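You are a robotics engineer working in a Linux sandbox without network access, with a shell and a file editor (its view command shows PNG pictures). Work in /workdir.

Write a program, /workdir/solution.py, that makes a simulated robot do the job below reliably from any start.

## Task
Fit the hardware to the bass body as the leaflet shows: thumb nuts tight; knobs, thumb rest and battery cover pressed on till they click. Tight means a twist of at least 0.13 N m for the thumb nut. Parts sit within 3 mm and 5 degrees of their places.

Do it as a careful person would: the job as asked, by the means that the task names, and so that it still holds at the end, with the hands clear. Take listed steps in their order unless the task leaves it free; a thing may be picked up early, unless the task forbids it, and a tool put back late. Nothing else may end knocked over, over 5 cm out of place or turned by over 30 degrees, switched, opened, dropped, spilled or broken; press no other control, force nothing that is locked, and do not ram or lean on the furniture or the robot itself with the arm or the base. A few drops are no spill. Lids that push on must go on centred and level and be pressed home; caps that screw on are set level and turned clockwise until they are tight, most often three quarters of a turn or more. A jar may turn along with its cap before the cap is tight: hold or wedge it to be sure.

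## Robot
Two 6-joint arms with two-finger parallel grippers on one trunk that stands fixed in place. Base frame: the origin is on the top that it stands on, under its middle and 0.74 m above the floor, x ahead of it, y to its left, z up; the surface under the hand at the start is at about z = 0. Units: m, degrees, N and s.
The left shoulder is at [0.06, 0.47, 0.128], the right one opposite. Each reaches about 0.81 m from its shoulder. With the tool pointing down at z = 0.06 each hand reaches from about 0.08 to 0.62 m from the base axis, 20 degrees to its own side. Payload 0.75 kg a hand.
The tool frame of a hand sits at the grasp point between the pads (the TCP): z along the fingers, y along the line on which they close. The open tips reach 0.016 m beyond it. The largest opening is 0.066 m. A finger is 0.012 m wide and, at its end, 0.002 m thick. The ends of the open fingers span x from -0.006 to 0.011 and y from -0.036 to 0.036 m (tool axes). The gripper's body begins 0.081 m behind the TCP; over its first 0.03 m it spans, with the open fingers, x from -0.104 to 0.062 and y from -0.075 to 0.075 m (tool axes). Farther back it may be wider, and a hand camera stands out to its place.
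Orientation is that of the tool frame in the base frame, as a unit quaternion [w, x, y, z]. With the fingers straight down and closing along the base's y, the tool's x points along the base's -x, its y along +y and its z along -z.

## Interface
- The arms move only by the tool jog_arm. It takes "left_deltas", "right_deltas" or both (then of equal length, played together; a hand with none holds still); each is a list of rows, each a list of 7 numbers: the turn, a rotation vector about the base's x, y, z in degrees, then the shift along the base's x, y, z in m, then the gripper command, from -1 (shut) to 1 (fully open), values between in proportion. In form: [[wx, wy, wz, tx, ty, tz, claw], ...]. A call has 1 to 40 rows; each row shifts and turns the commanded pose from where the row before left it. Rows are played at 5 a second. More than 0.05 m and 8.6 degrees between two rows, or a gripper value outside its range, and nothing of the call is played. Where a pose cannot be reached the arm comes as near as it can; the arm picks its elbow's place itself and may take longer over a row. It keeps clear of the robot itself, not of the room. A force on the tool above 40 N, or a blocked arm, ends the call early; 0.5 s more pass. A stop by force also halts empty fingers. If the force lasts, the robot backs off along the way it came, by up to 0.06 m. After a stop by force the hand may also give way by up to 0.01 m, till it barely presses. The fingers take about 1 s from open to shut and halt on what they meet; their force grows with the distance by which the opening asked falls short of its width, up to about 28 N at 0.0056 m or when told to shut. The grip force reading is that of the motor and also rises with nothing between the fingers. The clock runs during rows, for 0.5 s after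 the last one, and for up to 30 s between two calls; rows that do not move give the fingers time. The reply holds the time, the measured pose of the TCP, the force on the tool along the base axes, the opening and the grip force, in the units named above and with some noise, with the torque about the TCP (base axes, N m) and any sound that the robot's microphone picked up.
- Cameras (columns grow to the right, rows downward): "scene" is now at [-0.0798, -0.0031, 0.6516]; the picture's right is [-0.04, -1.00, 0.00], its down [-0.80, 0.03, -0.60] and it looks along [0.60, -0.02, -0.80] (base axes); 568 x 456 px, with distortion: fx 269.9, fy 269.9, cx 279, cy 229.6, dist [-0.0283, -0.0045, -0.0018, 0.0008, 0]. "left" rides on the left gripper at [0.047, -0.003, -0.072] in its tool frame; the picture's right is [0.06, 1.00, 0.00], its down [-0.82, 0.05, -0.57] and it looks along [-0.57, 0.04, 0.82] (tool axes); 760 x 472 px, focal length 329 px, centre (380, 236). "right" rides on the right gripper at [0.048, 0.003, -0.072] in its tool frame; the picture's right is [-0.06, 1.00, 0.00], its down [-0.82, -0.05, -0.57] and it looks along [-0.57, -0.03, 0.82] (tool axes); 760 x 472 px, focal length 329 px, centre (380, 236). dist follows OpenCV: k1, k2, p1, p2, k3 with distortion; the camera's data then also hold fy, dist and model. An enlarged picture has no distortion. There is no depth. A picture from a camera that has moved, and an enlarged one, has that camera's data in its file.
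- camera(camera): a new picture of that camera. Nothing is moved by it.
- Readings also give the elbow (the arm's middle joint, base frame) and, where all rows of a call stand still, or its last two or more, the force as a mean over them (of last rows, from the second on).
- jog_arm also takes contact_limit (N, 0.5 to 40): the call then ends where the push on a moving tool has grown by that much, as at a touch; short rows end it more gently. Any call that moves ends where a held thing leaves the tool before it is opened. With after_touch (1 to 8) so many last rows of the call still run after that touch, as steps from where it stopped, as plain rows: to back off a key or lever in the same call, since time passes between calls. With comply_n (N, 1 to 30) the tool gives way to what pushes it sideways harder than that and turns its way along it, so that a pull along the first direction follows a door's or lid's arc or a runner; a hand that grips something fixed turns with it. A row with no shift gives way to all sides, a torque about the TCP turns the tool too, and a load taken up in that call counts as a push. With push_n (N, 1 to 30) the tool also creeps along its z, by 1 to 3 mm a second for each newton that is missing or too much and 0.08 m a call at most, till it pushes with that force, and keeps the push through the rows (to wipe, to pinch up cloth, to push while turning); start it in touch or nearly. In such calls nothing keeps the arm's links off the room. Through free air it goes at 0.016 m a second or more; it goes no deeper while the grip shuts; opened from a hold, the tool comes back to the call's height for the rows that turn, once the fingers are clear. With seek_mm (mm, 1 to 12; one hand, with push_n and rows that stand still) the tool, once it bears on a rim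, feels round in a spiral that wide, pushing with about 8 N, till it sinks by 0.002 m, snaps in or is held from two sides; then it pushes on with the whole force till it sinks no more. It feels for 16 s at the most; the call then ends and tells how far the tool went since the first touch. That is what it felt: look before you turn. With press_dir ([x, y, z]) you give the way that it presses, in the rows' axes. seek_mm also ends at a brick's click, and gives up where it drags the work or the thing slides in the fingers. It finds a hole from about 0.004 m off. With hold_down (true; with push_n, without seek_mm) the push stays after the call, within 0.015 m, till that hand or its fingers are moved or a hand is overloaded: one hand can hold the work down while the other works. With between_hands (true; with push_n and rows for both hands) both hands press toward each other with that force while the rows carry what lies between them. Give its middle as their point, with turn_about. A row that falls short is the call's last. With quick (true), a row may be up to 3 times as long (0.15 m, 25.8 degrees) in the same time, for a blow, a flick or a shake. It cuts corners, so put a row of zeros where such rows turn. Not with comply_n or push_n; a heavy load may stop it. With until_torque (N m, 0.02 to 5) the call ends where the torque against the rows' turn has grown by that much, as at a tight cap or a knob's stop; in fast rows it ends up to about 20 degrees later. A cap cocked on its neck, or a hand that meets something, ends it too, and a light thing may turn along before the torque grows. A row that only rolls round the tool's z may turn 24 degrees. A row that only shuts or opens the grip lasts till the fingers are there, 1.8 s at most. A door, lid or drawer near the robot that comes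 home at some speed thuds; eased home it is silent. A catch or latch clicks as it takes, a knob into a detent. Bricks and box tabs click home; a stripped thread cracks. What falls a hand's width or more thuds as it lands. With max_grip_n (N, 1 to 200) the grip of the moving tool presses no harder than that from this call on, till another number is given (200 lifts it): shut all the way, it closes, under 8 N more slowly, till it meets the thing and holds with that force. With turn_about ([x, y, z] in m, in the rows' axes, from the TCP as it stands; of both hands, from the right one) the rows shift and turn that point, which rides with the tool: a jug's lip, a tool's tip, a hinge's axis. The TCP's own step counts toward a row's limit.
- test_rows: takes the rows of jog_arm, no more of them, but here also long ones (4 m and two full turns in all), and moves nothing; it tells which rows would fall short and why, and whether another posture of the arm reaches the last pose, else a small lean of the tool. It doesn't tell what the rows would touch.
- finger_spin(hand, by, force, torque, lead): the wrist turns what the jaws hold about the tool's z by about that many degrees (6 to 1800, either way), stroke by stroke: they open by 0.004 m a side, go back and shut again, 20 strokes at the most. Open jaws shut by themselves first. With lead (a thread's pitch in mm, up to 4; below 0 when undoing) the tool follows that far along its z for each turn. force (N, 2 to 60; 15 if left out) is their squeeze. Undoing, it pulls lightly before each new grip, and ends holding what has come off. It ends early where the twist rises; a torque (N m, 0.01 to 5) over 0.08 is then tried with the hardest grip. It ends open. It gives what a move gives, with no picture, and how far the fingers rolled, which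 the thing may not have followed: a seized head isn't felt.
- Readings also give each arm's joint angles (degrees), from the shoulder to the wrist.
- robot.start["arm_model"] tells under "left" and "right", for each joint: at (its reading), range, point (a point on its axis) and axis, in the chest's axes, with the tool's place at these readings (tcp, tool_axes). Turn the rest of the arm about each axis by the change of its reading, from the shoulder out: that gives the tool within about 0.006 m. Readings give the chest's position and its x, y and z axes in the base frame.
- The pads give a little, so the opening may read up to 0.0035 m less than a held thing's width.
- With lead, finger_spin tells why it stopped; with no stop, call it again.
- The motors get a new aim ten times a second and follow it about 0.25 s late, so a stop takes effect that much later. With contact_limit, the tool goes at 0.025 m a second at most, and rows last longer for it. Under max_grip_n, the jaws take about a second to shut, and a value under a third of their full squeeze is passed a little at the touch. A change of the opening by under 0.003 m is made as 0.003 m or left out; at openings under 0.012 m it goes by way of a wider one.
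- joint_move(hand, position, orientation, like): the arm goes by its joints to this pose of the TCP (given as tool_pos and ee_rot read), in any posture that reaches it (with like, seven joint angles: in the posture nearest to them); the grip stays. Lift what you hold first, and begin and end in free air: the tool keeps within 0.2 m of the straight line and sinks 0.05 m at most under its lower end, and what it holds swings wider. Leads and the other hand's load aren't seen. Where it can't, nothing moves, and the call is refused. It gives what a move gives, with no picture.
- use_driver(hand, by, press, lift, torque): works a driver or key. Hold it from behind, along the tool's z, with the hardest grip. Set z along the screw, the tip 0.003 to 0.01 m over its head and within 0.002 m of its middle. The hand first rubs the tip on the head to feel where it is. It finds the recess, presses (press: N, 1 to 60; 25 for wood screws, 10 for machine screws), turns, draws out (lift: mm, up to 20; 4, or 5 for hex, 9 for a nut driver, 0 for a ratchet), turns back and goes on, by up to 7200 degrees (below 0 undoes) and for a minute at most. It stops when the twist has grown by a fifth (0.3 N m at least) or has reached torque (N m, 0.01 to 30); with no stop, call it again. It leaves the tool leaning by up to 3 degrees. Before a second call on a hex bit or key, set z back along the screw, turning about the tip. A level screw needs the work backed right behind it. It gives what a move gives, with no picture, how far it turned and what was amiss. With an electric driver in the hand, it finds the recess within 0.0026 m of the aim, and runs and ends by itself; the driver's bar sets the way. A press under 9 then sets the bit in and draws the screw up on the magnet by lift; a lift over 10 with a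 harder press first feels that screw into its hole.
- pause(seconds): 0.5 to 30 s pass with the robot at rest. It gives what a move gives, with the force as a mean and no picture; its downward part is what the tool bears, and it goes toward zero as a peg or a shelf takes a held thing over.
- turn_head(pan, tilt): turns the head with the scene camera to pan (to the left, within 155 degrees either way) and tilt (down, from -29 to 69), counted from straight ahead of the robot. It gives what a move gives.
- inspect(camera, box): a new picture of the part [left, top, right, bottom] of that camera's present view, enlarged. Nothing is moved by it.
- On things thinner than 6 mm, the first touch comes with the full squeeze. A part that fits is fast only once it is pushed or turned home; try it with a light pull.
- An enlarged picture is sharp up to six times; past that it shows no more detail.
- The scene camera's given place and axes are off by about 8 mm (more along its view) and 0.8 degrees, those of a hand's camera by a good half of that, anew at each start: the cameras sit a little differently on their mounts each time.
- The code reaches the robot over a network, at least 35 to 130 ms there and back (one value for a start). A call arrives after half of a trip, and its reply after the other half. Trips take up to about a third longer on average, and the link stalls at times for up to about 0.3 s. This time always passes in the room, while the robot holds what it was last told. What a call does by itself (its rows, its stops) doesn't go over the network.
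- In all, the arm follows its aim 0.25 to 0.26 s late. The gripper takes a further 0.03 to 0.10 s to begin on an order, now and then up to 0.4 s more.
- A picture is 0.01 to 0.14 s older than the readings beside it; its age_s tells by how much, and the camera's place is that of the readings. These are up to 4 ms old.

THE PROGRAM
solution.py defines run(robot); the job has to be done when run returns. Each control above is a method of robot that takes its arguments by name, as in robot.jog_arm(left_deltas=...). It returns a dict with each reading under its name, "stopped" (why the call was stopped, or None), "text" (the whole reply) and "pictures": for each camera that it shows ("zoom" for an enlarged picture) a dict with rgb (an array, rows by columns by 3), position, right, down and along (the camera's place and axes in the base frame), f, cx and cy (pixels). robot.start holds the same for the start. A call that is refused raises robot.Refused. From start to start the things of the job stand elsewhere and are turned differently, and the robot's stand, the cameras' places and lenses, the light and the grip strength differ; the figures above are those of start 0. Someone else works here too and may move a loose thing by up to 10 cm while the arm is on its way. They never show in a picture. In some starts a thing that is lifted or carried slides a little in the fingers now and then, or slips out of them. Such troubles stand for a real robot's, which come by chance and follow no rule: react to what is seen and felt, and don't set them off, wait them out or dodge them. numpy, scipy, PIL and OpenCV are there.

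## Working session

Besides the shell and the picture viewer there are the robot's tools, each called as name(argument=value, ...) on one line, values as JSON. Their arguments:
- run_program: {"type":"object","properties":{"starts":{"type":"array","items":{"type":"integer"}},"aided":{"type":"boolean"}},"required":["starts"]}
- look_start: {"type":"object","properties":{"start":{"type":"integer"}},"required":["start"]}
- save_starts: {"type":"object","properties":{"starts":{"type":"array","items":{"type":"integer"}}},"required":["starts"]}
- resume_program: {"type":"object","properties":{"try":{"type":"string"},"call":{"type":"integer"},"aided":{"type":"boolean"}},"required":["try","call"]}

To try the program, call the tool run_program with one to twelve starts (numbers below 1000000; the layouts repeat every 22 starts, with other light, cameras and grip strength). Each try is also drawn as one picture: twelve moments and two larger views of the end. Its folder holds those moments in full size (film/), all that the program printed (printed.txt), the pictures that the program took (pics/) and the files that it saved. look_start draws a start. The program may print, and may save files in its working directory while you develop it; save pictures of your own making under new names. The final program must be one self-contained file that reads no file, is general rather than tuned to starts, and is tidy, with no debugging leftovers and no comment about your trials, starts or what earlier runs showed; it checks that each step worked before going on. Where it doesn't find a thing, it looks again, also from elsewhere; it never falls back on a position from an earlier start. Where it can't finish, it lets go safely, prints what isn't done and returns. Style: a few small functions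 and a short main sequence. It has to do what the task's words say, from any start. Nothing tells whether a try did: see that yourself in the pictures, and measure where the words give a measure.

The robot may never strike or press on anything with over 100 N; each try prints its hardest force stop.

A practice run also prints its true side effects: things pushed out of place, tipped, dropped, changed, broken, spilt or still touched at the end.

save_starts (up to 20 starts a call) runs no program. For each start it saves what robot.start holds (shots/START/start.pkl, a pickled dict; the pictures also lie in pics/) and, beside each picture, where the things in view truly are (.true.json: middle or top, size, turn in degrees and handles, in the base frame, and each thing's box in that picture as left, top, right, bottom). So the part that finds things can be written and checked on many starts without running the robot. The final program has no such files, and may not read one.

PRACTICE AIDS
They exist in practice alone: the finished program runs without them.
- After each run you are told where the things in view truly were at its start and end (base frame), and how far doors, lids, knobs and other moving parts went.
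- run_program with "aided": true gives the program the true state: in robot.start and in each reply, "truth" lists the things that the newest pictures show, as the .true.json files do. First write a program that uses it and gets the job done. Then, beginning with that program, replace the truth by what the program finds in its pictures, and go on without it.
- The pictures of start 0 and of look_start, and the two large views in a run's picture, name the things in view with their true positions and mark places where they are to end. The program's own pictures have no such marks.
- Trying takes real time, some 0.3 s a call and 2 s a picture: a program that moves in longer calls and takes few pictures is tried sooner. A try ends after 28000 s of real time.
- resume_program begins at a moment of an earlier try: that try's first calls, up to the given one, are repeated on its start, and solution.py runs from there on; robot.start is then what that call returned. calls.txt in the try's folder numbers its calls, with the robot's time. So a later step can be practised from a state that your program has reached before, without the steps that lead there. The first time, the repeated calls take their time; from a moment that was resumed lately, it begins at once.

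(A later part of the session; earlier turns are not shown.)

```bash
cd /workdir && cat src/j_handle.py src/k_fitting.py
```

```text
# ---------------------------------------------------------------- handling parts

SHOULDER_BULGE = 120  # a part nearer to a shoulder's axis than this is drawn out as it is lifted


def close_view(arm, kind, pose, picture=None, most=3.5):
    """A view from the hand's camera, enlarged so that the part fills about half of it."""
    plain = View(arm.robot.start["pictures"][arm.hand], arm.tool @ arm.eye)
    pixels = plain.project(carry(pose, kind.points))
    zoom = min((0.55 * np.array(plain.rgb.shape[1::-1]) / np.ptp(pixels, axis=0)).min(), most)
    if zoom > 1.3:
        return arm.look(carry(pose, kind.middle), zoom)
    return arm.look() if picture is None else arm.view(picture)


def sight_loose(bench, arm, part, pose):
    """Looks for a loose part near a pose, from close by, and notes where it lies."""
    kind = part.kind
    view = close_view(arm, kind, pose, most=2)
    bench.hide_parts(view, bench.body, but=part)
    yaws = np.arange(-9, 9.1, 150 / kind.size.max()) * DEG if kind.ways or abs(pose[2, 2]) < 0.9 else [0]
    poses = [moved(pose, np.r_[0, 0, yaw, 0, 0, z]) for yaw in yaws for z in (0, -5, 5)]
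    starts = search(view, kind.shape, poses, 12 + kind.size.max() / 4, 1.5 if kind.long else 1, 6)
    fits = [refine(view, kind.shape, start, spread((0.6, 0.6, 3), 4), 2) for start in starts]
    best = max(fits, key=lambda fit: fit.quality).pose
    fits += [refine(view, kind.shape, view.slid(best, rise), spread((0.6, 0.6, 3), (4, 4, 1)), 2) for rise in (-6, -3, 3, 6)]
    fit = max(fits, key=lambda fit: fit.quality)
    if part.fallen:
        fit, first = right_way_round(view, kind, fit), fit
        pose = pose if fit is first else fit.pose
    snap("part", view, [(kind.shape, fit.pose)])
    note("  sight", kind.name, fit.support, fit.strength, fit.seen, gap(fit.pose, pose))
    if fit.support < 0.55 or (fit.seen < 0.4 and fit.length < 150):
        bench.lose(part, pose[:3, 3])
        raise Trouble(f"the {kind.name} is not where it was")
    part.pose = moved(pose, gap(fit.pose, pose) * [0, 0, 1, 1, 1, 1])


def sight_held(arm, picture=None, height=100.0):
    """Measures how the held part lies in the fingers, where it may have slid; height is that above its place."""
    kind, pose, axes = arm.held.kind, arm.tool @ arm.grip, arm.tool[:3, :3]
    shape, view = kind.showing(height), close_view(arm, kind, pose, picture)
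    fit = refine(view, shape, pose, spread(1, (1.5, 0.5, 1)), 1.5, axes)
    pivot = arm.tool @ pose_of(None, TIPS)
    slides = [pivot @ twist(np.r_[0, tilt * DEG, 0, x, 0, z]) @ inverse(pivot) @ pose
              for tilt in (0, -6, 6) for x in (0, -3, 3) for z in (0, -3, 3, 6)]
    slid = max((refine(view, shape, pose, spread((1.5, 6, 1.5), (4, 0.5, 4)), 1.5, axes, start) for start in slides),
               key=lambda fit: fit.support)
    note("  held", fit.support, slid.support, fit.seen, gap(inverse(arm.tool) @ fit.pose, arm.grip), gap(inverse(arm.tool) @ slid.pose, arm.grip))
    fit = slid if slid.support > fit.support + 0.05 else fit
    if fit.support < 0.65:
        skews = [pivot @ twist(np.r_[skew * DEG, 0, 0, 0, 0, 0]) @ inverse(pivot) @ pose for skew in (-20, -10, 10, 20)]
        fit = max([fit] + [refine(view, shape, start, spread((5, 4, 1.5), 2), 2.5, axes) for start in skews],
                  key=lambda other: other.support + 0.1 * (other is fit))
    snap("held", view, [(shape, fit.pose)])
    if fit.support < 0.4:
        raise Trouble(f"the {kind.name} does not lie in the fingers as it should")
    arm.grip = inverse(arm.tool) @ fit.pose


def close_on(arm, tool):
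    """Lowers the open fingers to a pose and shuts them with the full grip."""
    for blocked in (8, 4, 0):
        arm.glide(tool, 4)
        miss = gap(tool, arm.tool)
        note("  down", miss)
        if -1.4 < miss[5] < 2.5 or miss[5] < -blocked:
            break
    if max(norm(miss[3:5]), abs(miss[5])) > 3.5:
        raise Trouble("the hand does not get there")
    arm.set_opening(0, max_grip_n=200)


def take(bench, part, leg):
    """Looks at the part from close by, grips it and lifts it a little."""
    arm, grasp, kind = leg.arm, leg.grasp, part.kind
    tool = leg.start @ grasp.tool
    over_top = (carry(leg.start, kind.points)[:, 2].max() - carry(tool, TIPS)[2]) / np.cos(lean_of(tool))
    bench.travel(arm, backed_off(tool, over_top + 25))
    if arm.claw < grasp.opening - 5:
        arm.set_opening(grasp.opening)
    sight_loose(bench, arm, part, leg.start)
    tool = part.pose @ grasp.tool
    if np.any(np.abs(gap(part.pose, leg.start)) > spread(20, 8)):
        raise Trouble(f"the {kind.name} lies otherwise than was thought")
    arm.claw = grasp.opening
    arm.settle(backed_off(tool, min(over_top, 12) + 4), 1.0)
    close_on(arm, tool)
    note("  grip", arm.opening, grasp.width, arm.reply[arm.hand + "_gripper_force"], gap(tool, arm.tool))
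    if not -5 < arm.opening - grasp.width < 2 + 3 * (leg.purpose == "fetch"):
        bench.lose(part, part.pose[:3, 3])
        arm.set_opening(grasp.opening)
        raise Trouble(f"the fingers missed the {kind.name}")
    arm.held, arm.grip = part, inverse(arm.tool) @ part.pose
    arm.grip[1, 3] += carry(inverse(grasp.tool), kind.middle)[1] - carry(arm.grip, kind.middle)[1]
    nearest = min(carry(part.pose, kind.points)[:, :2] - arm.shoulder[:2], key=norm)
    outward = np.r_[0, 0, 0, nearest * max(SHOULDER_BULGE / norm(nearest) - 1, 0), 0]
    part.pose = moved(part.pose, outward)
    arm.glide(raised(moved(arm.tool, outward), 12), 3)


def let_go(arm, opening):
    arm.set_opening(opening)
    arm.held = None
    arm.glide(within_reach(arm, backed_off(arm.tool, 25)))


def set_down(bench, arm, goal, opening, topple=False):
    """Sets the held part down in a pose on a free spot; if asked, a finger then tips it over onto its foot."""
    part = arm.held
    bench.travel(arm, raised(goal, 20) @ inverse(arm.grip))
    sight_held(arm)
    arm.settle(raised(goal, 5) @ inverse(arm.grip), 1.5)
    arm.push(3, 6)
    note("  laid", gap(arm.tool @ arm.grip, goal))
    part.pose = moved(goal, gap(arm.tool @ arm.grip, goal) * [0, 0, 1, 1, 1, 0])
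    if topple:
        arm.set_opening(opening)
        arm.glide(moved(arm.tool, np.r_[0, 0, 0, 4 * UP - 40 * goal[:3, 2]]), 3)
    let_go(arm, opening)


# ---------------------------------------------------------------- fitting parts

NUDGES = [(0, 0), (0, 0), (0.6, 0), (-0.6, 0), (0, 0.6), (0, -0.6), (1.1, 0), (-1.1, 0)]
NUT_STROKE, NUT_OPENING = 160 * DEG, 29.0
SNUG_TORQUE, TIGHT_TORQUE = 0.1, 0.19
OVERRUN = -2.0  # a nut that has been turned so far past its seat is looked at again


def plate_under(bench, kind):
    return next((part for part in bench.parts if part.kind.name == kind.plate and part.place is not None), None)


def seat_of(bench, kind, place):
    """The part's place in the body's frame, allowing for the way in which its plate lies."""
    plate = plate_under(bench, kind)
    return place if plate is None else plate.place @ inverse(plate.kind.places[0]) @ place


def sight_seat(bench, arm, kind, place):
    """The pose of a place as this arm has it just here, and the picture that shows it."""
    body, picture = bench.locate_body(arm)
    plate = plate_under(bench, kind)
    if plate is not None:
        view = arm.view(picture)
        bench.hide_parts(view, body, but=plate)
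        fit = refine(view, plate.kind.showing(0), body @ plate.place, spread((0.05, 0.05, 0.2), (0.5, 0.5, 0.1)), 1)
        snap("plate", view, [(plate.kind.shape, fit.pose)])
        note("  plate", fit.support, fit.length, gap(inverse(body) @ fit.pose, plate.place), gap(plate.place, plate.kind.places[0]))
        if fit.support > 0.5:
            plate.place = moved(plate.place, gap(inverse(body) @ fit.pose, plate.place) * [0, 0, 1, 1, 1, 0])
    return body @ seat_of(bench, kind, place), picture


def standing_proud(kind, pose):
    """The height of the highest corner of a part's foot, its pose being given in the frame of its place."""
    return carry(pose, kind.points[kind.points[:, 2] < kind.shape.solids[0][:, 2].min() + 0.1] * [1, 1, 0])[:, 2].max()


def insert(bench, arm, place):
    """Lowers the held part into its place, trying a little to each side where it lands on the rim."""
    kind = arm.held.kind
    bench.travel(arm, raised(bench.body @ place, kind.travel + 22) @ inverse(arm.grip))
    seat, picture = sight_seat(bench, arm, kind, place)
    sight_held(arm, picture)
    entered = raised(bench.body @ place, kind.entered - 1) @ inverse(arm.grip)
    if bench.relief(arm.held).above(carry(entered, finger_points(arm.opening))) < 0:
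        raise Trouble(f"the {kind.name} lies too deep in the fingers")
    for nudge in NUDGES:
        arm.settle(raised(seat, kind.travel + 3) @ inverse(arm.grip), 1.2)
        seat, _ = sight_seat(bench, arm, kind, place)
        aim = moved(raised(seat, kind.travel + 2.5), np.r_[0, 0, 0, arm.tool[:2, :2] @ nudge, 0])
        miss = gap(aim @ inverse(arm.grip), arm.tool)
        if norm(miss[3:5]) > 0.4 or abs(miss[5]) > 2.5:
            arm.settle(aim @ inverse(arm.grip), 0.4, 8)
        note("  aimed", nudge, gap(aim @ inverse(arm.grip), arm.tool))
        arm.push(3, 5)
        height = gap(arm.tool @ arm.grip, seat)[5]
        note("  pushed", gap(arm.tool @ arm.grip, seat), arm.reply[arm.hand + "_contact_force"])
        if height < kind.travel - 2.5 and kind.fixing == "lay":
            arm.push(6, 2 + int(height / 2))
        seat, picture = sight_seat(bench, arm, kind, place)
        sight_held(arm, picture, gap(arm.tool @ arm.grip, seat)[5])
        height = standing_proud(kind, inverse(seat) @ arm.tool @ arm.grip)
        note("  IN" if height < kind.entered else "  OUT", height, gap(arm.tool @ arm.grip, seat))
        if height < kind.entered:
            return seat
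        arm.glide(raised(arm.tool, kind.travel + 6 - gap(arm.tool @ arm.grip, seat)[5]), 4)
        sight_held(arm)
    raise Trouble(f"the {kind.name} does not go in")


def fit_at_place(bench, part, place):
    """Looks at a place for a part; returns the best fit, and the poses of the place and the body as they are seen."""
    kind, arm = part.kind, bench.working
    body, picture = bench.sight_body(arm) if arm else (None, None)
    if body is None or norm(gap(body @ place, arm.tool)[3:]) > 110:
        arm = look_over(bench, carry(bench.body @ place, kind.middle), 150)
        body, picture = bench.locate_body(arm)
    seat = body @ seat_of(bench, kind, place)
    view = close_view(arm, kind, seat, picture)
    bench.hide_parts(view, body, but=part)
    fit = max((refine(view, kind.showing(height), raised(seat, height), spread((2, 2, 1), (0.6, 0.6, 2)), 1.5)
               for height in np.arange(0, kind.travel + 2, 2)), key=lambda fit: fit.quality)
    snap("fitted", view, [(kind.showing(0), fit.pose)])
    note("  fitted", kind.name, fit.support, fit.seen, gap(fit.pose, seat))
    return fit, seat, body


def sight_fitted(bench, part, place):
    """Checks that a part lies at its place; returns how far it stands proud."""
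    fit, seat, body = fit_at_place(bench, part, place)
    if fit.support < 0.5 or norm(gap(fit.pose, seat)[3:5]) > 2.5:
        bench.lose(part, seat[:3, 3])
        raise Trouble(f"the {part.kind.name} is not at its place")
    shift = gap(inverse(body) @ fit.pose, inverse(body) @ seat)
    part.place = moved(seat_of(bench, part.kind, place), shift * [0, 0, 1, 1, 1, 0])
    return shift[5]


def handiest(bench, tools, costs, load, without=None):
    """The arm, and the one of the tool poses, that is easiest to work with and clear of everything."""
    relief, rated = bench.relief(without), []
    for arm in bench.arms:
        own, joints = strain(arm, tools, 12)
        own += costs + relief.cramp(arm, tools) + 0.7 * (arm is not bench.working) + np.abs(joints[:, 5] - arm.joints[5]) / 10
        own[relief.clearance(arm, joints, load) < 0.7] = np.inf
        rated.append((own.min(), arm, tools[own.argmin()]))
    cost, arm, tool = min(rated, key=lambda entry: entry[0])
    if not np.isfinite(cost):
        raise Trouble("no hand gets there")
    return arm, tool


def press(bench, part, place, force):
    """Presses a part down with shut fingertips; returns whether it clicked and how far it then stood proud."""
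    kind = part.kind
    tools = np.array([tool_at(carry(bench.body @ part.place, kind.pad) + 3 * UP, yaw * DEG, lean * DEG)
                      for yaw in range(0, 360, 15) for lean in (0, 6, -6, 12, -12, 20, -20, 30, -30, 40, -40)])
    costs = lean_of(tools) / DEG / 10 + bench.relief().lack_of_grain(tools)
    arm, tool = handiest(bench, tools, costs, finger_points(6), part)
    in_place = inverse(bench.body @ seat_of(bench, kind, place)) @ raised(tool, -3)
    bench.travel(arm, raised(tool, max(kind.travel, 15) + 10))
    seat, _ = sight_seat(bench, arm, kind, place)
    arm.claw, clicks = 0, arm.clicks
    arm.settle(raised(seat @ in_place, kind.travel + 3), 1.0)
    arm.push(4, 4 + int(kind.travel / 2))
    note("  touch", gap(arm.tool, seat @ in_place))
    arm.push(force, 8)
    note("  pressed", arm.clicks - clicks, gap(arm.tool, seat @ in_place), arm.reply[arm.hand + "_contact_force"])
    seat, _ = sight_seat(bench, arm, kind, place)
    height = gap(arm.tool, seat @ in_place)[5]
    note("  tips", gap(arm.tool, seat @ in_place))
    arm.glide(within_reach(arm, raised(arm.tool, 12 + max(-carry(place, kind.pad)[2], 0))), 5)
    arm.claw = FULL_OPENING
    arm.glide(within_reach(arm, raised(arm.tool, 15)))
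    return arm.clicks > clicks, height


def free_roll(bench, arm, part):
    """The range through which the last joint can turn from where it is, with the hand clear of everything."""
    rolls = np.linspace(-NUT_STROKE, NUT_STROKE, 33)
    joints = np.c_[np.tile(arm.joints[:5], (len(rolls), 1)), rolls + arm.offsets[5]]
    blocked = rolls[bench.relief(part).clear_by(carry(forward(arm.shoulder, joints)[0], HAND_POINTS)) < 6]
    return (max(blocked[blocked < arm.read[5]] + 10 * DEG, default=-NUT_STROKE),
            min(blocked[blocked > arm.read[5]] - 10 * DEG, default=NUT_STROKE))


def nut_grip(seat, foot, axis):
    """Where a tool that points along an axis belongs, to turn a nut whose foot is so high above its seat."""
    tips = max(foot + 5.5, 9 + 10 * norm(axis[:2]))
    return carry(seat, (0, 0, tips + 4)) - (TIPS[2] - 4) * axis


def grips_nut(arm):
    return 17 < arm.opening < 22.5


def regrip(bench, arm, part, place, roll, axis):
    """Turns the open fingers back round the nut and shuts them again; returns False if the hand has strayed."""
    body, _ = bench.sight_body(arm)
    seat = (bench.body if body is None else body) @ place
    goal = nut_grip(seat, part.foot, axis)

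    def would_scrape():
        swept = bench.body @ place @ inverse(seat) @ arm.tool @ part.kind.turns
        return bench.relief(part).above(carry(swept, finger_points(NUT_OPENING))).min() < 0.5

    note("  after", goal - arm.tool[:3, 3])
    if would_scrape():
        arm.set_opening(NUT_OPENING)
        arm.glide(pose_of(arm.tool[:3, :3], goal + UP), 4)
        arm.relax()
        note("  lifted", goal - arm.tool[:3, 3])
        if would_scrape() or norm(goal[:2] - arm.tool[:2, 3]) > 3.5:
            return False
    arm.claw = NUT_OPENING
    arm.roll(roll, wait=3)
    for _ in range(2):
        miss = goal - arm.tool[:3, 3]
        note("  regrip", np.r_[0, 0, 0, miss])
        near = norm(miss[:2]) < 3.5 and -3.5 < miss[2] < 6
        arm.claw = 0 if near else NUT_OPENING
        arm.play([np.r_[0.5 * np.cross(arm.tool[:3, 2], axis), 0.6 * miss]] + [np.zeros(6)] * 4)
        if near:
            return grips_nut(arm)
    return False


def stroke(arm, part, last, **options):
    """Turns the gripped nut on till the last joint is at an angle; returns whether it has come to bear."""
    roll = arm.read[5]
    free = part.foot > 0.6 + (last - roll) / (2 * np.pi) * NUT_PITCH
    snug = arm.roll(last, (23.5 if free else 8.1) * DEG, until_torque=SNUG_TORQUE, max_grip_n=18 if free else 200,
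                    **options)
    part.foot -= (arm.read[5] - roll) / (2 * np.pi) * NUT_PITCH
    note("  stroke", part.foot, arm.opening, arm.reply[arm.hand + "_ft_torque"], arm.read[5] / DEG, snug, arm.tool)
    return snug


def run_down(bench, arm, part, place):
    """Turns the gripped nut down its stud stroke by stroke; returns whether it has come to bear."""
    (first, last), axis = free_roll(bench, arm, part), arm.tool[:3, 2]
    note("  roll", first / DEG, last / DEG, lean_of(arm.tool) / DEG)
    arm.relax()
    for _ in range(12):
        if stroke(arm, part, last):
            return True
        if part.foot < OVERRUN or not regrip(bench, arm, part, place, first, axis):
            break
    return False


def grip_nut(bench, part, place):
    """Comes down on a nut that stands on its stud and grips it, with room left to turn it."""
    sides = [carry(upright(yaw=yaw * DEG), (1, 0, 0)) for yaw in range(0, 360, 30)]
    leans = [np.zeros(3)] + [lean * DEG * side for lean in (2.5, 5, 8, 11) for side in sides]
    tools = np.array([pose_of(turn(lean)) @ upright(yaw=yaw * DEG) @ FINGERS_DOWN
                      for lean in leans for yaw in range(0, 360, 10)])
    tools[:, :3, 3] = [nut_grip(bench.body @ place, part.foot, axis) for axis in tools[:, :3, 2]]
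    ahead = tools[:, None] @ np.array([upright(yaw=roll) for roll in (0.4, 0.8, 1.2)])
    relief = bench.relief(part)
    costs = 3.0 * (relief.clear_by(carry(ahead, HAND_POINTS)).min(1) < 6) + relief.lack_of_grain(tools)
    arm, tool = handiest(bench, tools, costs + lean_of(tools) / (3 * DEG), finger_points(NUT_OPENING), part)
    tool = tool @ upright(yaw=min(90 * DEG - arm.solve(tool)[5], 0))
    bench.travel(arm, raised(tool, 25))
    tool[:3, 3] = nut_grip(sight_seat(bench, arm, part.kind, place)[0], part.foot, tool[:3, 2])
    arm.claw = NUT_OPENING + 3
    arm.settle(raised(tool, 9), 0.8)
    close_on(arm, tool)
    note("  grip", arm.opening, gap(tool, arm.tool))
    if not grips_nut(arm):
        raise Trouble("the fingers missed the thumb nut")
    return arm


def wind_up(arm):
    """Turns the gripped nut by small steps; returns whether it has borne the full twist at rest."""
    arm.relax()
    twists = [0]
    while len(twists) < 26 and max(twists) < TIGHT_TORQUE + 0.03 and grips_nut(arm):
        arm.play([np.r_[arm.aimed[:, 2] * (2.5 if twists[-1] < 0.13 else 1.5) * DEG, 0, 0, 0]] + [np.zeros(6)] * 3)
        twists.append(-arm.tool[:3, 2] @ arm.reply[arm.hand + "_ft_torque"])
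    note("  tighten", max(twists) > TIGHT_TORQUE, len(twists), np.round(twists, 2).tolist(), arm.opening)
    return max(twists) > TIGHT_TORQUE


def screw_tight(bench, part, place):
    """Screws a nut that stands on its stud down till it takes the full twist."""
    snug, tight = part.foot < 0.5, False
    for _ in range(16):
        foot = sight_fitted(bench, part, place)
        if tight and foot < 3:
            return
        if part.foot < OVERRUN and not snug and not -2 < foot < 4:
            part.pose, part.place, part.fallen = raised(part.pose, NUT_DROP), None, True
            raise Trouble("the thumb nut does not follow its thread")
        part.foot = np.clip(part.foot, foot - 2.5, foot + 2.5)
        arm = grip_nut(bench, part, place)
        tight = snug and wind_up(arm)
        snug = tight or run_down(bench, arm, part, place)
        let_go(arm, NUT_OPENING + 3)
    raise Trouble("the thumb nut does not get tight")


def press_home(bench, part, place):
    """Presses a part that lies at its place till it clicks, or is seen or felt to be home."""
    kind = part.kind
    height = sight_fitted(bench, part, place)
    if kind.fixing == "lay" and kind.sink < 5 and height < 1.5:
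        return
    for force in (20, 30, 30) if kind.fixing == "click" else (6, 12):
        clicked, height = press(bench, part, place, force)
        sight_fitted(bench, part, place)
        if clicked or (kind.fixing == "lay" and height < 2):
            return
    if height > 1:
        raise Trouble(f"the {kind.name} does not go home")


def put_in(bench, part, leg, place):
    """Brings the held part to its place and lets go of it there."""
    arm, kind = leg.arm, part.kind
    insert(bench, arm, min(place @ kind.turns, key=lambda turned: norm(gap(bench.body @ turned, leg.goal)[:3])))
    part.place, part.pose, arm.held = place, bench.body @ place, None
    if kind.fixing == "screw":
        part.foot = NUT_DROP
        stroke(arm, part, free_roll(bench, arm, part)[1], push_n=3, press_dir=[0, 0, -1])
    let_go(arm, leg.grasp.width + 8)
```

```bash
cd /workdir && cat src/d_kit.py src/l_search.py src/m_main.py
```

```text
# ---------------------------------------------------------------- the kit

# The body's frame lies on its top face in the middle of the first pickup pocket, x toward the tail.
BODY_TOP = 40.0
BODY_RIM = np.array([
    (-172, 92), (-166, 104), (-150, 112), (-87, 118), (-31, 104), (0, 102), (20, 108), (93, 132), (135, 136),
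    (170, 132), (200, 122), (222, 105), (234, 60), (240, -10), (236, -63), (222, -120), (214, -130), (196, -140),
    (140, -148), (71, -138), (45, -132), (0, -113), (-30, -112), (-85, -117), (-110, -112), (-122, -99),
    (-114, -87), (-85, -79), (-75, -62), (-85, -46), (-122, -36), (-124, 0), (-122, 34), (-104, 48), (-104, 62),
    (-124, 67), (-150, 78)], float)
BODY_SLOPE = np.array([(170, 140, 0), (245, 140, 0), (245, 20, 0)], float)
POCKETS = [(loop(39, 101, 3, 0), 14), (loop(39, 101, 3, 0, 85), 14), (loop(49.4, 27.4, 0, 0, 99, 98), 22),
           (loop(107, 28, 3, 0, 123, -101), 13)]
PREAMP_WELL, NECK_POCKET = (loop(51, 27, 0, -13, 123, -101), 19), (loop(90, 62, 4, 0, -95, 0), 16)
STUDS = ([post(6, 0, 16, 1, x, -101) for x in (51, 195)] + [post(6, 0, 13, 1, 177, y) for y in (-58, 58)]
         + [post(5, 0, 8, 1, x, 70) for x in (-1, 31)])
BODY = Shape([], [rim for rim, _ in POCKETS])

SHAFTS = (-38, 0, 38)
STRINGS = (-28.5, -9.5, 9.5, 28.5)
LETTER_V = np.array([(x, y, 17.5) for x, y in ((-6.2, 6.4), (-3.7, -0.4), (-2.3, -0.4), (0.2, 6.4), (-1.3, 6.4),
                                               (-3, 0.8), (-4.7, 6.4))])
FIGURE_9 = [loop(4.7, 6.9, 2.3, 17.5, -12.1, 3.1), circle(2.3, 17.5, -12.2, 4.2)]
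SHAPES = {
    "battery": Shape([block(45.2, 26.2, 1.5, 0, 17.5, 0.7, x=-1.6)], [loop(0, 23, 0, 17.5, x=9.9), LETTER_V] + FIGURE_9,
                     [loop(0, 23, 0, 0, x=9.9)]),
    "preamp": Shape([block(50, 26, 1, 0, 17.5, 1)], [circle(9, 17.8, x) for x in (-12, 12)]),
    "pickup": Shape([block(38, 100, 4, 0, 27.9, 1.5)], [circle(8.3, 28.2, x, y) for x in (-8.5, 8.5) for y in STRINGS]),
    "control plate": Shape([block(104, 24, 0.5, 0, 12), block(170, 37.8, 12, 12, 20, 0.8)]
                           + [post(10.7, 20, 22, 0, x) for x in SHAFTS] + [post(5.9, 22, 32, 0.7, x) for x in SHAFTS],
                           [circle(6.8, 20, x) for x in (-72, 72)]),
    "bridge plate": Shape([block(52, 138, 4.5, 0, 5, 0.5), block(52, 84, 2.5, 5, 12, 0.7)],
                          [circle(6.6, 5, 0, y) for y in (-58, 58)] + [loop(30.8, 14.8, 0, 12, 0, y) for y in STRINGS]),
    "thumb nut": Shape([post(13.5, 0, 3.9),
                        np.vstack([circle(13.5, 3.9), circle(19.2, 4.9), post(20.2, 6, 14.6), circle(19, 16)])],
                       [circle(6.8, 16), circle(19, 16)], [circle(6.8, 0), circle(13.5, 0), circle(19.2, 4.9)]),
    "saddle": Shape([block(30, 14, 1, 0, 16.7, 1)],
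                    [loop(27, 2, 0, 16.8)] + [circle(2.6, 16.8, x, y) for x in (-8, 8) for y in (-3.6, 3.6)]),
    "knob": Shape([post(19.5, 0, 0.05), post(19.5, 0.05, 15.1),
                   np.vstack([circle(19.5, 15.1), circle(13, 16.7), circle(5, 17.9)])], [], [circle(6.8, 0)]),
    "thumb rest": Shape([block(52, 14, 4, 0, 14.5, 1.6)], [circle(5.7, 14.6, x) for x in (-16, 16)],
                        [circle(5.7, 0, x) for x in (-16, 16)]),
    "battery cover": Shape([block(48, 26, 1, 0, 3.2), block(58, 36, 3, 3.2, 11.4, 1)]),
}


@dataclass(eq=False)
class Kind:
    """What is common to parts of one name. Their frame lies in the middle of their foot."""
    name: str
    colour: str
    ways: int  # turns about z in which it looks and fits the same; 0 if it is round
    places: list  # x, y and z of its foot in the body's frame
    travel: float  # how far above its place it first meets the body
    entered: float  # how far above its place it is safely on its way in
    tips: float  # height of the fingertips above its foot
    sink: float = 0.5  # how far it may slide home by itself when the fingers can follow no farther
    pocket: tuple = None  # length and width of its pocket's mouth, and how far below that its foot lies
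    fixing: str = "lay"
    plate: str = None  # the plate that carries it
    handle: tuple = None  # yaw, width and fingertip height of a grasp on something on its top
    pad: tuple = None  # where on its top to press, if not on the middle
    rolls: tuple = None  # of a plate: the angles about its length, in degrees, at which it can rest
    thickness: float = None  # of a plate

    def __post_init__(self):
        self.shape = SHAPES[self.name]
        self.points = np.vstack(self.shape.solids + [solid * [-1, -1, 1] for solid in self.shape.solids])
        self.bulk = np.vstack([lattice(*zip(solid.min(0), solid.max(0)), pitch=7) if self.ways else solid
                               for solid in self.shape.solids])
        self.high = np.abs(self.points).max(0)
        self.low = self.high * [-1, -1, 0]
        self.size, self.middle = self.high - self.low, (self.high + self.low) / 2
        self.pad = self.pad or (0, 0, self.high[2])
        self.places = [upright(*place) for place in self.places]
        self.turns = np.array([upright(yaw=2 * np.pi * i / (self.ways or 12)) for i in range(self.ways or 12)])
        self.long, self.lengthwise = self.size.max() > WIDEST_GRASP, np.eye(3)[self.size.argmax()]
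        tumbles = [(0, 0), (90, 0), (180, 0), (0, 90), (-90, 0), (0, -90)][:{0: 3, 1: 6, 2: 4}[self.ways]]
        tumbles = np.outer(self.rolls, self.lengthwise) if self.rolls else np.insert(tumbles, 2, 0, axis=1)
        self.rests = np.array([self.resting(turn(tumble * DEG)) for tumble in tumbles])
        self.standing, self.on_side = self.rests[:2]

    def showing(self, height):
        """Its shape when it stands so high above its place."""
        if self.pocket is None:
            return self.shape
        return replace(self.shape, mouth=np.multiply(self.pocket, (0.5, 0.5, 1)) - height * UP)

    def resting(self, rotation):
        """Its pose when it is turned so and rests on the origin."""
        return pose_of(rotation, -np.r_[rotation[:2] @ self.middle, np.min(self.points @ rotation[2])])


WIDEST_GRASP = 60
NUT_PITCH, NUT_DROP = 1.0, 6.2
KINDS = [
    Kind("battery", "red", 1, [(99, 98, -21)], 21, 17, 11, sink=14, pocket=(49.4, 27.4, 21)),
    Kind("preamp", "blue", 2, [(123, -101, -32)], 32, 15, 11, sink=10, pocket=(107, 28, 32)),
    Kind("pickup", "black", 2, [(0, 0, -14), (85, 0, -14)], 14, 9, 17, pocket=(39, 101, 14)),
    Kind("control plate", "pale", 2, [(123, -101, -12)], 16, 6, 11, sink=3, pocket=(107, 28, 12), pad=(19, 0, 20),
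         handle=(np.pi / 2, 5.9, 23.5), rolls=(0, 90, 61, 144), thickness=20),
    Kind("bridge plate", "pale", 2, [(177, 0, 0)], 13, 6, 3, handle=(0, 42.2, 7), rolls=(0, 90, 180), thickness=12),
    Kind("thumb nut", "brass", 0, [(51, -101, 8), (195, -101, 8), (177, -58, 5), (177, 58, 5)], 8, 7, 5.5,
         fixing="screw"),
    Kind("saddle", "brass", 2, [(177, y, 5) for y in STRINGS], 7, 4, 9, pocket=(30.8, 14.8, 7), plate="bridge plate"),
    Kind("knob", "black", 0, [(123 + x, -101, 10.5) for x in SHAFTS], 9.5, 7, 5, fixing="click", plate="control plate"),
    Kind("thumb rest", "black", 2, [(15, 70, 0)], 8, 5, 5, fixing="click"),
    Kind("battery cover", "black", 2, [(99, 98, -3.2)], 3.2, 2.6, 5.5, pocket=(49.4, 27.4, 3.2), fixing="click"),
]


@dataclass(eq=False)
class Part:
    kind: Kind
    pose: np.ndarray
    place: np.ndarray = None  # where in the body's frame it has been fitted
    fallen: bool = False  # whether it may lie another way up than it did
    foot: float = NUT_DROP  # of a nut: how far it has still to be screwed down, counted by its turns


LEAFLET = np.array([(x, y, z) for x, z in ((0, 0), (151, 262)) for y in (-212, 212)], float)
SHOULDERS = {"left": np.array([60.0, 470.0]), "right": np.array([60.0, -470.0])}
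ROBOT_FEET = [post(100, 0, 60)] + [post(diameter, 0, top, 0, *shoulder) for shoulder in SHOULDERS.values()
                                   for diameter, top in ((215, 15), (150, 80), (100, 160))]


# ---------------------------------------------------------------- looking again for what is lost

NEAR, FAR = 35, 70  # radii of search


def look_over(bench, point, distance):
    """Brings a hand's camera over a point, so far from it, and returns that arm."""
    tools = np.array([upright(yaw=yaw * DEG) @ twist(np.r_[0, lean * DEG, 0, 0, 0, 0]) @ FINGERS_DOWN
                      for yaw in range(0, 360, 15) for lean in (-40, -25, -12, 0, 12, 25)])
    eye = bench.arms[0].eye
    tools[:, :3, 3] = point - tools[:, :3, :3] @ carry(eye, (0, -0.3 * distance, distance))
    slant = np.arccos(((tools @ eye)[:, 2, 3] - point[2]) / distance / np.hypot(1, 0.3) * 0.999)
    arm, tool = handiest(bench, tools, np.abs(slant / DEG - 20) / 15, finger_points(FULL_OPENING) + 20 * UP)
    bench.travel(arm, tool)
    if arm.claw < FULL_OPENING:
        arm.set_opening(FULL_OPENING)
    return arm


def uncluttered(bench, view):
    """The view with the edges of all known things hidden; the faces of the long ones stay in view."""
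    for part in bench.parts:
        shape = part.kind.shape
        view.hide(outline(view, shape, part.pose, 2)[0][:, None] if part.kind.long else shape.solids, part.pose, 1)
    for rim, _ in POCKETS + [PREAMP_WELL, NECK_POCKET]:
        view.hide(np.stack([rim, np.roll(rim, 1, 0)], 1), bench.body, 1)
    view.hide(STUDS, bench.body, 1)
    view.hide([np.insert(side, 2, z, axis=1) for side in np.stack([BODY_RIM, np.roll(BODY_RIM, 1, 0)], 1)
               for z in (-3, -BODY_TOP)], bench.body, 3)
    view.hide([LEAFLET], bench.leaflet, 3)
    return view


def hovering(relief, kind, pose):
    """How far a part in this pose would be above what is under it."""
    points = carry(pose, kind.bulk)
    return (points[:, 2] - relief.under(points[:, None] + circle(14, 0)).min(1)).min()


def confirm(bench, relief, kind, rough):
    """The pose of a part that a fit from afar suggests, as seen from close by, or None."""
    middle = carry(rough, kind.middle)
    view = uncluttered(bench, close_view(look_over(bench, middle, 150), kind, rough, most=2))
    fit = find_close_up(view, kind, np.r_[middle[:2], carry(rough, kind.points)[:, 2].min()])
    height = 0 if kind.long else hovering(relief, kind, fit.pose)
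    snap("close", view, [(kind.shape, fit.pose)])
    note("  examine", kind.name, fit.support, fit.all_round, fit.seen, fit.pose, tilt_of(fit.pose) / DEG, height)
    clear = fit.support > (0.6 if kind.colour == "pale" else 0.68) and fit.all_round > 0.42 and fit.seen > 0.45
    return view.slid(fit.pose, -height) if clear and abs(height) < 10 and has_colour(view, kind, fit.pose) else None


def examine(bench, kind, point, radius):
    """The pose of a part that lies near a point, whichever way up, or None."""
    relief = bench.relief()
    around = relief.under(lattice(*[(middle - radius, middle + radius) for middle in point[:2]], pitch=20))
    levels = [z for z in (0, BODY_TOP) if (np.abs(around - z) < 20).any()] or [0]
    view = uncluttered(bench, look_over(bench, np.r_[point[:2], levels[-1]], 160 + radius).look())
    fits = [fit for z in levels for fit in find_any_way_up(view, kind, np.r_[point[:2], z], radius, 2)
            if fit.support > 0.42 and fit.all_round > 0.25 and has_colour(view, kind, fit.pose)]
    fits.sort(key=lambda fit: -fit.evidence + max(abs(hovering(relief, kind, fit.pose)) - 15, 0))
    snap("examine", view, [(kind.shape, fit.pose) for fit in fits[:3]] or [(BODY, bench.body)], half=200, size=500)
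    tried = []
    for fit in fits:
        middle = carry(fit.pose, kind.middle)
        if len(tried) < 2 and all(norm(middle - other) > 20 for other in tried):
            tried.append(middle)
            pose = confirm(bench, relief, kind, fit.pose)
            if pose is not None:
                return pose
    return None


def look_again(bench):
    """A new view of the whole table, by which the body's place is brought up to date."""
    bench.park()
    for arm in bench.arms:
        arm.jump(parking_pose(arm))
    view = bench.scene(WHOLE_TABLE, 3)
    body = bench.grain.search(View(view.picture, view.pose), bench.body, 110)
    note("  again", gap(body, bench.body))
    if norm(gap(body, bench.body) / spread(2, 4)) > 1:
        bench.move_body(body)
    bench.body_in_doubt = False
    return view


def strays(bench, view, kind):
    """Points at which the scene camera sees something that is neither a known part nor the bare scene."""
    view, relief = View(view.picture, view.pose), bench.relief()
    bench.hide_surroundings(view)
    for part in bench.parts:
        view.hide([part.kind.points], part.pose, 4)
    points = []
    for pixel in thickest(changes(view, bench.bare), np.sqrt(kind.size[0] * kind.size[1]) / 3, 3):
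        on_body = view.cast(pixel, BODY_TOP + 8)
        points.append(on_body if relief.under(on_body) > 15 else view.cast(pixel, 8))
    snap("strays", view, [(Shape([post(30, 0, 0.1)]), pose_of(None, point)) for point in points] or [(BODY, bench.body)], half=500, size=900)
    return points


def hints(bench, kind):
    """Points around which to look for a lost part, and within what radius; the likeliest first."""
    last = bench.body[:3, 3] if bench.last_seen is None else bench.last_seen
    if bench.last_seen is not None:
        yield last, NEAR
    view = look_again(bench)
    points = strays(bench, view, kind)
    bench.hide_fixtures(view)
    bench.hide_parts(view, bench.body)
    maps = colour_maps(view)
    standing = [pose[:3, 3] for _, pose in find_kind(view, kind, 2, maps)]
    points.sort(key=lambda point: norm(point[:2] - last[:2]) > 150)
    yield from ((point, NEAR) for point in points[:2] + standing + points[2:])
    yield last, FAR
    yield from ((view.cast(pixel, 8), NEAR) for pixel in seeds(view, kind, maps, 3))
    right, left, far = bench.table
    grid = lattice((60, far - 50), (right + 50, left - 50), (0, 0), pitch=1.5 * FAR)
    yield from ((point, FAR) for point in sorted(grid, key=lambda point: norm(point[:2] - last[:2])))


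def lies_home(bench, kind, place):
    """The part that is seen to lie at a place, or None."""
    part = Part(kind, bench.body @ place, place)
    fit, seat, _ = fit_at_place(bench, part, place)
    return part if fit.support > 0.72 and fit.face > -3 and norm(gap(fit.pose, seat)[3:5]) < 2 else None


def locate(bench, kind, place):
    """Searches the table and the body for a part that is not on the bench's list, and adds it."""
    for point, radius in hints(bench, kind):
        part = None
        with suppress(Trouble):
            if norm(point[:2] - (bench.body @ place)[:2, 3]) < NEAR:
                part = lies_home(bench, kind, place)
        with suppress(Trouble):
            pose = None if part else examine(bench, kind, point, radius)
            part = part if pose is None else Part(kind, pose, fallen=True)
        if part is not None:
            bench.parts.append(part)
            bench.last_seen = None
            return part
    return None


# ---------------------------------------------------------------- the job

ATTEMPTS = 24


def lies_at(part, seat):
    """Whether a part stands in or on its place."""
    kind = part.kind
    miss = min((gap(part.pose @ turned, seat) for turned in kind.turns), key=lambda miss: norm(miss[:3]))
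    return (norm(miss[3:5]) < 2.5 and miss[5] < kind.entered and norm(miss[:2]) < 6 * DEG
            and (abs(miss[2]) < 4 * DEG or not kind.ways))


def next_part(bench, kind, place):
    """The loose part of a kind that is to go to a place next."""
    loose = [part for part in bench.parts if part.kind is kind and part.place is None]
    if loose and bench.last_seen is None:
        return min(loose, key=lambda part: norm(gap(part.pose, bench.body @ place)[3:]))
    part = locate(bench, kind, place)
    if part is not None and part.place is None and lies_at(part, bench.body @ seat_of(bench, kind, place)):
        part.place = place
    return part


def holds(arm):
    return arm.held is not None and arm.opening > 2.5


def put_back(bench, arm):
    """Sets what the hand still holds back where it lay, or else down where the hand is, and lets go."""
    arm.call("pause", seconds=1)
    with suppress(Trouble):
        if holds(arm):
            arm.glide(within_reach(arm, raised(arm.tool, 20)), 4)
            set_down(bench, arm, arm.held.pose, arm.opening + 10)
    with suppress(Trouble):
        if holds(arm):
            arm.push(3, 25)
    if arm.held is not None:
        bench.lose(arm.held, carry(arm.tool, TIPS))
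    let_go(arm, arm.opening + 10 * (arm.claw == 0))


def clear_away(bench):
    """Empties the working hand and parks it."""
    arm = bench.working
    if arm is not None:
        with suppress(Trouble):
            put_back(bench, arm)
        arm.held = None
        withdraw(bench, arm)


def recover(bench):
    """After a step that failed: notes where it did, clears the hand away and takes stock."""
    if bench.working is not None:
        bench.working.mishaps.append(bench.working.tool)
    clear_away(bench)
    if bench.body_in_doubt:
        with suppress(Trouble):
            look_again(bench)


def withdraw(bench, arm):
    """Parks the hand and gives it a fresh command there; rises first where no way is clear."""
    for _ in range(3):
        with suppress(Trouble):
            bench.park()
            arm.jump(parking_pose(arm))
            return
        with suppress(Trouble):
            arm.glide(within_reach(arm, raised(arm.tool, 50)))


def advance(bench, part, place):
    """Carries a loose part one leg nearer to its place."""
    kind = part.kind
    leg = Planner(bench.relief(part), bench.arms, part).next_leg(bench.body @ seat_of(bench, kind, place))
    if leg is None:
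        bench.lose(part, part.pose[:3, 3])
        raise Trouble(f"no hand can take the {kind.name}")
    note("LEG", kind.name, leg.arm.hand, leg.grasp.width, lean_of(leg.goal @ leg.grasp.tool) / DEG, leg.purpose, leg.start, leg.goal, leg.cost)
    take(bench, part, leg)
    if leg.purpose == "fit":
        put_in(bench, part, leg, place)
    else:
        set_down(bench, leg.arm, leg.goal, leg.grasp.opening, leg.purpose == "topple")
    if leg.purpose in ("turn", "topple", "fetch"):
        bench.lose(part, carry(part.pose, kind.middle))


def fill(bench, kind, place):
    """Fits a part to one place, by as many legs and attempts as it takes; returns whether that is done."""
    checkpoint(bench, sum(part.place is not None for part in bench.parts))
    part = None
    for arm in bench.arms:
        arm.mishaps = []
    for _ in range(ATTEMPTS):
        try:
            if part not in bench.parts:
                part = next_part(bench, kind, place)
            if part is None:
                return False
            if part.place is None:
                advance(bench, part, place)
            if part.place is not None:
                (screw_tight if kind.fixing == "screw" else press_home)(bench, part, place)
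                return True
        except Trouble as trouble:
            print(f"Trying again with the {kind.name}: {trouble}")
            note("TROUBLE", kind.name, trouble)
            recover(bench)
    return False


def run(robot):
    bench = Bench(robot)
    steps = [(kind, place) for kind in KINDS for place in kind.places]
    try:
        view = survey(bench)
        calibrate(bench)
        list_parts(bench, view)
        while steps and fill(bench, *steps[0]):
            steps.pop(0)
    except (Trouble, OutOfTime) as trouble:
        print(f"Stopped: {trouble}")
    bench.deadline = np.inf
    clear_away(bench)
    print("Not fitted: " + ", ".join(kind.name for kind, _ in steps) if steps else "All parts are fitted.")
```

```bash
cd /workdir && sed -n 278,350p src/h_plan.py
```

```text
        """Legs that bring an upright part to its seat, or to a spot from which it gets there better."""
        grasps, legs = fitting_grasps(self.kind, spare), []
        taking = {arm: self.rate_taking(arm, grasps) for arm in self.arms}
        fitting = {arm: [rated[0] for rated in self.rate(arm, [seat], grasps, True)] for arm in self.arms}
        for arm in self.arms:
            legs += [Leg(*entry, "fit") for entry in zip(taking[arm][0] + fitting[arm][0], [arm] * len(grasps), grasps,
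                                                         taking[arm][1], fitting[arm][1])]
        least = sum(min(costs.min() for costs, _ in rated.values()) for rated in (taking, fitting))
        if min(leg.cost for leg in legs) >= least + self.RELAY_COST:
            spots, spot_costs = free_spots(self.relief, self.kind, np.eye(4), (300, 0), 15, 8)
            onward = np.full(len(spots), np.inf)
            for arm in self.arms:
                for index in cheapest(fitting[arm][0], 5):
                    onward = np.minimum(onward, self.rate(arm, spots, [grasps[index]])[0][:, 0] + fitting[arm][0][index])
            for arm in self.arms:
                legs += self.laying(arm, carrying_grasps(self.kind, spare), spots,
                                    spot_costs + onward + self.RELAY_COST, "relay")
        return legs

    def turning(self, rest, onto, spare):
        """Legs that set a fallen part down in a resting pose, where it can be turned onto the next one."""
        grasps = turning_grasps(self.kind, spare)
        spots, costs = self.open_spots(rest)
        onward = [grasp for grasp in grasps
                  if lean_of(rest @ grasp.tool) < 36 * DEG and lean_of(onto @ grasp.tool) < 58 * DEG]
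        onward = sorted(onward, key=lambda grasp: lean_of(rest @ grasp.tool))[:8]
        costs += np.min([self.rate(arm, spots, onward)[0].min(1, initial=np.inf) for arm in self.arms], 0)
        return sum((self.laying(arm, grasps, spots, costs, "turn") for arm in self.arms), [])

    def toppling(self, spare):
        """Legs that stand a fallen plate on its long edge, with room beside it to fall onto its foot."""
        spots, costs = self.open_spots(self.kind.standing, 30)
        spots = spots @ moved(self.kind.on_side, np.r_[0, 0, 0, 25 * self.kind.on_side[:3, 2]])
        return sum((self.laying(arm, edge_grasps(self.kind, spare), spots, costs, "topple") for arm in self.arms), [])

    def fetching(self, rest, spare):
        """Legs that bring a part which the pads cannot meet squarely out into the open, as it lies."""
        square = (carrying_grasps if tilt_of(self.part.pose) < 10 * DEG else turning_grasps)(self.kind, spare)
        grasps = [skewed(grasp, angle * DEG, deeper) for grasp in square if lean_of(rest @ grasp.tool) < 60 * DEG
                  for angle in (0, 8, -8, 16, -16, 24, -24) for deeper in (1 + grasp.width * abs(angle) / 180, -2.5)]
        spots, costs = self.open_spots(rest)
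        return sum((self.laying(arm, grasps, spots, costs, "fetch") for arm in self.arms), [])

    def choices(self, seat):
        """Lists of legs, from the most direct kind to the most roundabout."""
        standing, on_side, spares = self.kind.standing, self.kind.on_side, (14, 7)
        as_it_lies = self.kind.resting(squared(self.kind, self.part.pose)[:3, :3])
        if tilt_of(self.part.pose) < 10 * DEG:
            yield from (self.toward(seat, spare) for spare in spares)
            yield from (self.fetching(standing, spare) for spare in spares)
        elif self.kind.rolls and tilt_of(self.part.pose) > 45 * DEG:
            yield from (self.toppling(spare) for spare in spares)
        for rest, onto in ((standing, standing), (on_side, standing), (as_it_lies, on_side)):
            yield from (self.turning(rest, onto, spare) for spare in spares)
        yield from (self.fetching(as_it_lies, spare) for spare in spares)

    def next_leg(self, seat):
        """The best leg, or None if no hand can take the part."""
        for legs in self.choices(seat):
            leg = min(legs, key=lambda leg: leg.cost, default=None)
            if leg and np.isfinite(leg.cost):
                return leg
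        return None


def overhead(arm, tool, rise, pull):
    """Joint angles for a pose above the given one, drawn toward an easy reach by pull mm or as far as needed."""
    inward = np.r_[arm.shoulder[:2] - tool[:2, 3], 0]
    pulls = np.arange(np.clip(norm(inward) - 300, -pull, pull), 300, 10)
    joints = arm.solve(np.array([moved(tool, np.r_[0, 0, 0, rise * UP + way * inward / norm(inward)]) for way in pulls]))
    return joints[np.argmax(joints[:, 2] > 28 * DEG)]
```

```bash
cd /workdir && grep -n "" runs/031_start49/log.txt | sed -n '30,110p' | cut -c1-220
```

```text
30:45 88s found thumb nut 0.82 [ 440.9  -341.96]
31:45 88s found thumb nut 0.79 [ 374.65 -421.28]
32:45 88s found saddle 0.83 [ 396.59 -499.79]
33:45 88s found saddle 0.78 [ 319.82 -408.75]
34:45 88s found saddle 0.77 [ 150.56 -119.66]
35:45 88s found saddle 0.63 [ 665.7  -335.38]
36:45 88s CK 0
37:45 88s LEG thumb rest left 14.00 8.00 fit (421.1 265.4 0.0 6.5°) (434.7 3.4 40.0 -87.3°) 2.06
38:47 111s   sight thumb rest 0.82 0.28 1.00 [ 0.1  -0.45 -0.33] [ 0.09 -0.39 -0.42]
39:49 116s   settle 1 [ 0.09  0.08 -0.32] [-0.34 -0.33  0.45]
40:50 118s   down [-0.01 -0.14  0.17] [-0.37 -0.33 -0.51]
41:51 119s   grip 12.90 14.00 32.70 [-0.04  0.06  0.19] [-0.86 -0.55 -0.22]
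42:55 126s TROUBLE thumb rest DROP
43:57 127s   TRUTHS [([363.0, 166.0, 7.0], 90)]
44:57 127s TROUBLE thumb rest 
45:66 143s   examine thumb rest 0.53 0.44 0.88 (430.0 140.0 2.8 68.0°) 77.84 -52.90
46:75 152s   again [0. 0. 0.] [0. 0. 0.]
47:79 161s   examine thumb rest 0.87 0.83 1.00 (360.5 171.9 6.5 -19.5°) 89.96 -0.48
48:79 161s LEG thumb rest left 14.50 11.25 turn (360.4 172.0 7.0 -19.5°) (410.5 248.7 7.0 -60.0°) 3.59
49:81 165s   sight thumb rest 0.87 0.37 1.00 [ 0.01  0.26 -0.05] [ 0.13  0.13 -0.05]
50:83 170s   settle 1 [0.36 0.21 0.36] [ 0.27  0.2  -1.39]
51:84 173s   down [-0.22 -0.01  0.16] [ 1.05 -2.   -4.89]
52:85 174s   down [ 0.03  0.43 -0.17] [-1.42  0.05 -4.3 ]
53:85 174s TROUBLE thumb rest the hand does not get there
54:90 184s LEG thumb rest left 14.50 11.25 turn (360.5 172.1 7.0 -19.6°) (398.1 241.6 7.0 120.0°) 3.96
55:93 195s   sight thumb rest 0.85 0.38 1.00 [0. 0. 0.] [0. 0. 0.]
56:93 195s TROUBLE thumb rest the thumb rest lies otherwise than was thought
57:99 211s LEG thumb rest left 52.00 33.75 turn (355.4 158.7 7.0 -19.6°) (427.1 263.4 2.7 -150.0°) 5.32
58:102 216s   sight thumb rest 0.90 0.45 1.00 [-0.64  0.38  0.38] [0.41 0.28 0.02]
59:104 222s   settle 1 [-0.09  0.15  0.1 ] [-0.01  0.19 -0.75]
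60:105 224s   down [-0.    0.21 -0.21] [ 0.01 -0.54  0.28]
61:106 226s   grip 50.80 52.00 33.10 [ 0.16  0.16 -0.26] [ 0.36 -0.09  0.38]
62:109 234s   held 0.93 0.93 0.79 [-0.14 -0.54 -0.32] [0.05 0.13 0.08] [-0.27 -0.7  -0.39] [-0.03  0.13  0.23]
63:110 237s   settle 0 [0.17 0.21 0.1 ] [-0.63  1.06  0.39]
64:111 239s   laid [-0.46 -0.47  0.12] [ 1.54 -1.52  0.54]
65:117 248s   examine thumb rest 0.89 0.85 1.00 (427.8 262.3 -0.4 30.3°) 0.09 -0.44
66:117 248s LEG thumb rest left 14.00 8.00 fit (427.8 262.5 0.0 30.3°) (434.7 3.4 40.0 -87.3°) 2.06
67:119 254s   sight thumb rest 0.93 0.38 1.00 [ 0.23 -0.33  0.08] [ 0.33  1.07 -0.14]
68:121 260s   settle 1 [-0.02  0.07 -0.05] [-0.66 -0.39 -0.53]
69:122 262s   down [ 0.17 -0.01 -0.08] [0.01 0.14 0.78]
70:123 263s   grip 12.90 14.00 32.80 [0.11 0.15 0.08] [-0.39 -0.15  1.17]
71:125 266s TROUBLE thumb rest BACK tilt 179
72:127 270s   body 206 [-0.13  0.09 -0.78] [ 1.8  -3.21  0.06]
73:128 270s   held 0.87 0.89 0.78 [ 0.3  -0.64 -0.27] [-0.2  -0.06  0.33] [ 0.82 -0.97 -0.22] [-0.29 -0.14  0.47]
74:133 284s   settle 4 [0.53 0.68 0.09] [ -1.15   0.05 -11.68]
75:134 284s   body 311 [-0.14  0.06  0.08] [ 0.15  0.25 -0.07]
76:138 294s   settle 3 [ 0.19 -0.17 -0.06] [ 0.14 -0.31 -0.92]
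77:138 294s   aimed (0, 0) [ 0.19 -0.17 -0.06] [ 0.14 -0.31 -0.92]
78:139 296s   pushed [-0.23  0.21  0.05] [-0.02  0.01  2.2 ] [5.9, -7.7, 13.2]
79:140 296s   body 196 [-0.24  0.11 -0.03] [-0.11 -0.73 -0.72]
80:141 296s   held 0.85 0.87 0.80 [-0.26 -0.08 -0.09] [0.41 0.14 1.91] [-0.07 -0.8  -0.38] [0.02 0.02 2.55]
81:141 296s   IN 1.04 [-0.2  -0.08  0.2 ] [0.23 0.93 0.94]
82:144 300s   body 216 [-0.02  0.02 -0.05] [0.   1.21 0.31]
83:145 300s   fitted thumb rest 0.94 0.94 [-0.71 -0.58  0.39] [-0.16 -0.53 -0.45]
84:145 300s   TRUTH [441.   1.  48.] -88.00 180 [40. 55.]
85:147 303s   body 312 [-0.04  0.04  0.12] [-0.09 -0.22  0.1 ]
86:151 314s   settle 3 [ 0.06  0.1  -0.14] [-0.59 -0.72 -1.11]
87:152 316s   touch [-0.36 -0.25  0.18] [1.24 0.6  1.67]
88:153 318s   pressed 0 [-1.41 -1.1   0.19] [ 2.48 -0.8   1.56] [-0.2, -0.3, 21.7]
89:154 318s   body 205 [-0.07  0.01 -0.04] [-0.04  0.14 -0.16]
90:154 318s   tips [-1.39 -1.07  0.23] [ 2.54 -0.91  1.77]
91:157 322s   body 272 [-0.09  0.04 -0.02] [ 0.11 -0.05 -0.13]
92:158 322s   fitted thumb rest 0.97 1.00 [-0.66 -0.91 -0.29] [ 0.74 -0.03 -0.19]
93:158 322s   TRUTH [442.   1.  48.] -88.00 180 [40. 55.]
94:160 324s   body 310 [-0.09  0.04  0.  ] [-0.13 -0.05  0.07]
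95:162 329s   settle 1 [-0.07 -0.12  0.  ] [-0.23 -0.7   1.97]
96:163 331s   touch [-0.35 -0.11  0.02] [0.99 0.15 1.78]
97:164 334s   pressed 0 [-2.64 -1.86  0.06] [ 3.62 -3.35  1.57] [-1.5, 1.7, 30.1]
98:165 334s   body 183 [-0.07  0.01  0.01] [ 0.18 -0.02 -0.13]
99:165 334s   tips [-2.67 -1.83  0.05] [ 3.46 -3.32  1.75]
100:168 337s   body 257 [-0.07  0.06 -0.07] [ 0.2   0.2  -0.02]
101:169 337s   fitted thumb rest 0.96 1.00 [-0.7  -0.88 -0.24] [ 0.77 -0.32 -0.24]
102:169 337s   TRUTH [442.   1.  48.] -88.00 180 [40. 55.]
103:171 339s   body 289 [-0.05  0.03 -0.01] [-0.26 -0.18 -0.22]
104:172 342s   settle 0 [-0.05 -0.02  0.  ] [-0.72  0.41 -0.8 ]
105:173 344s   touch [-0.32 -0.26  0.03] [ 1.89 -1.09  1.87]
106:174 346s   pressed 0 [-2.15 -1.61  0.14] [ 3.7  -3.06  1.7 ] [-3.8, 4.5, 31.8]
107:175 346s   body 191 [-0.11  0.05  0.1 ] [ 0.26 -0.06 -0.28]
108:175 346s   tips [-2.1  -1.63  0.04] [ 3.41 -3.16  1.76]
109:178 350s   body 240 [-0.07  0.11 -0.05] [-0.08 -0.02 -0.02]
110:179 350s   fitted thumb rest 0.96 1.00 [-0.57 -0.82 -0.23] [ 0.83 -0.84 -0.11]
```

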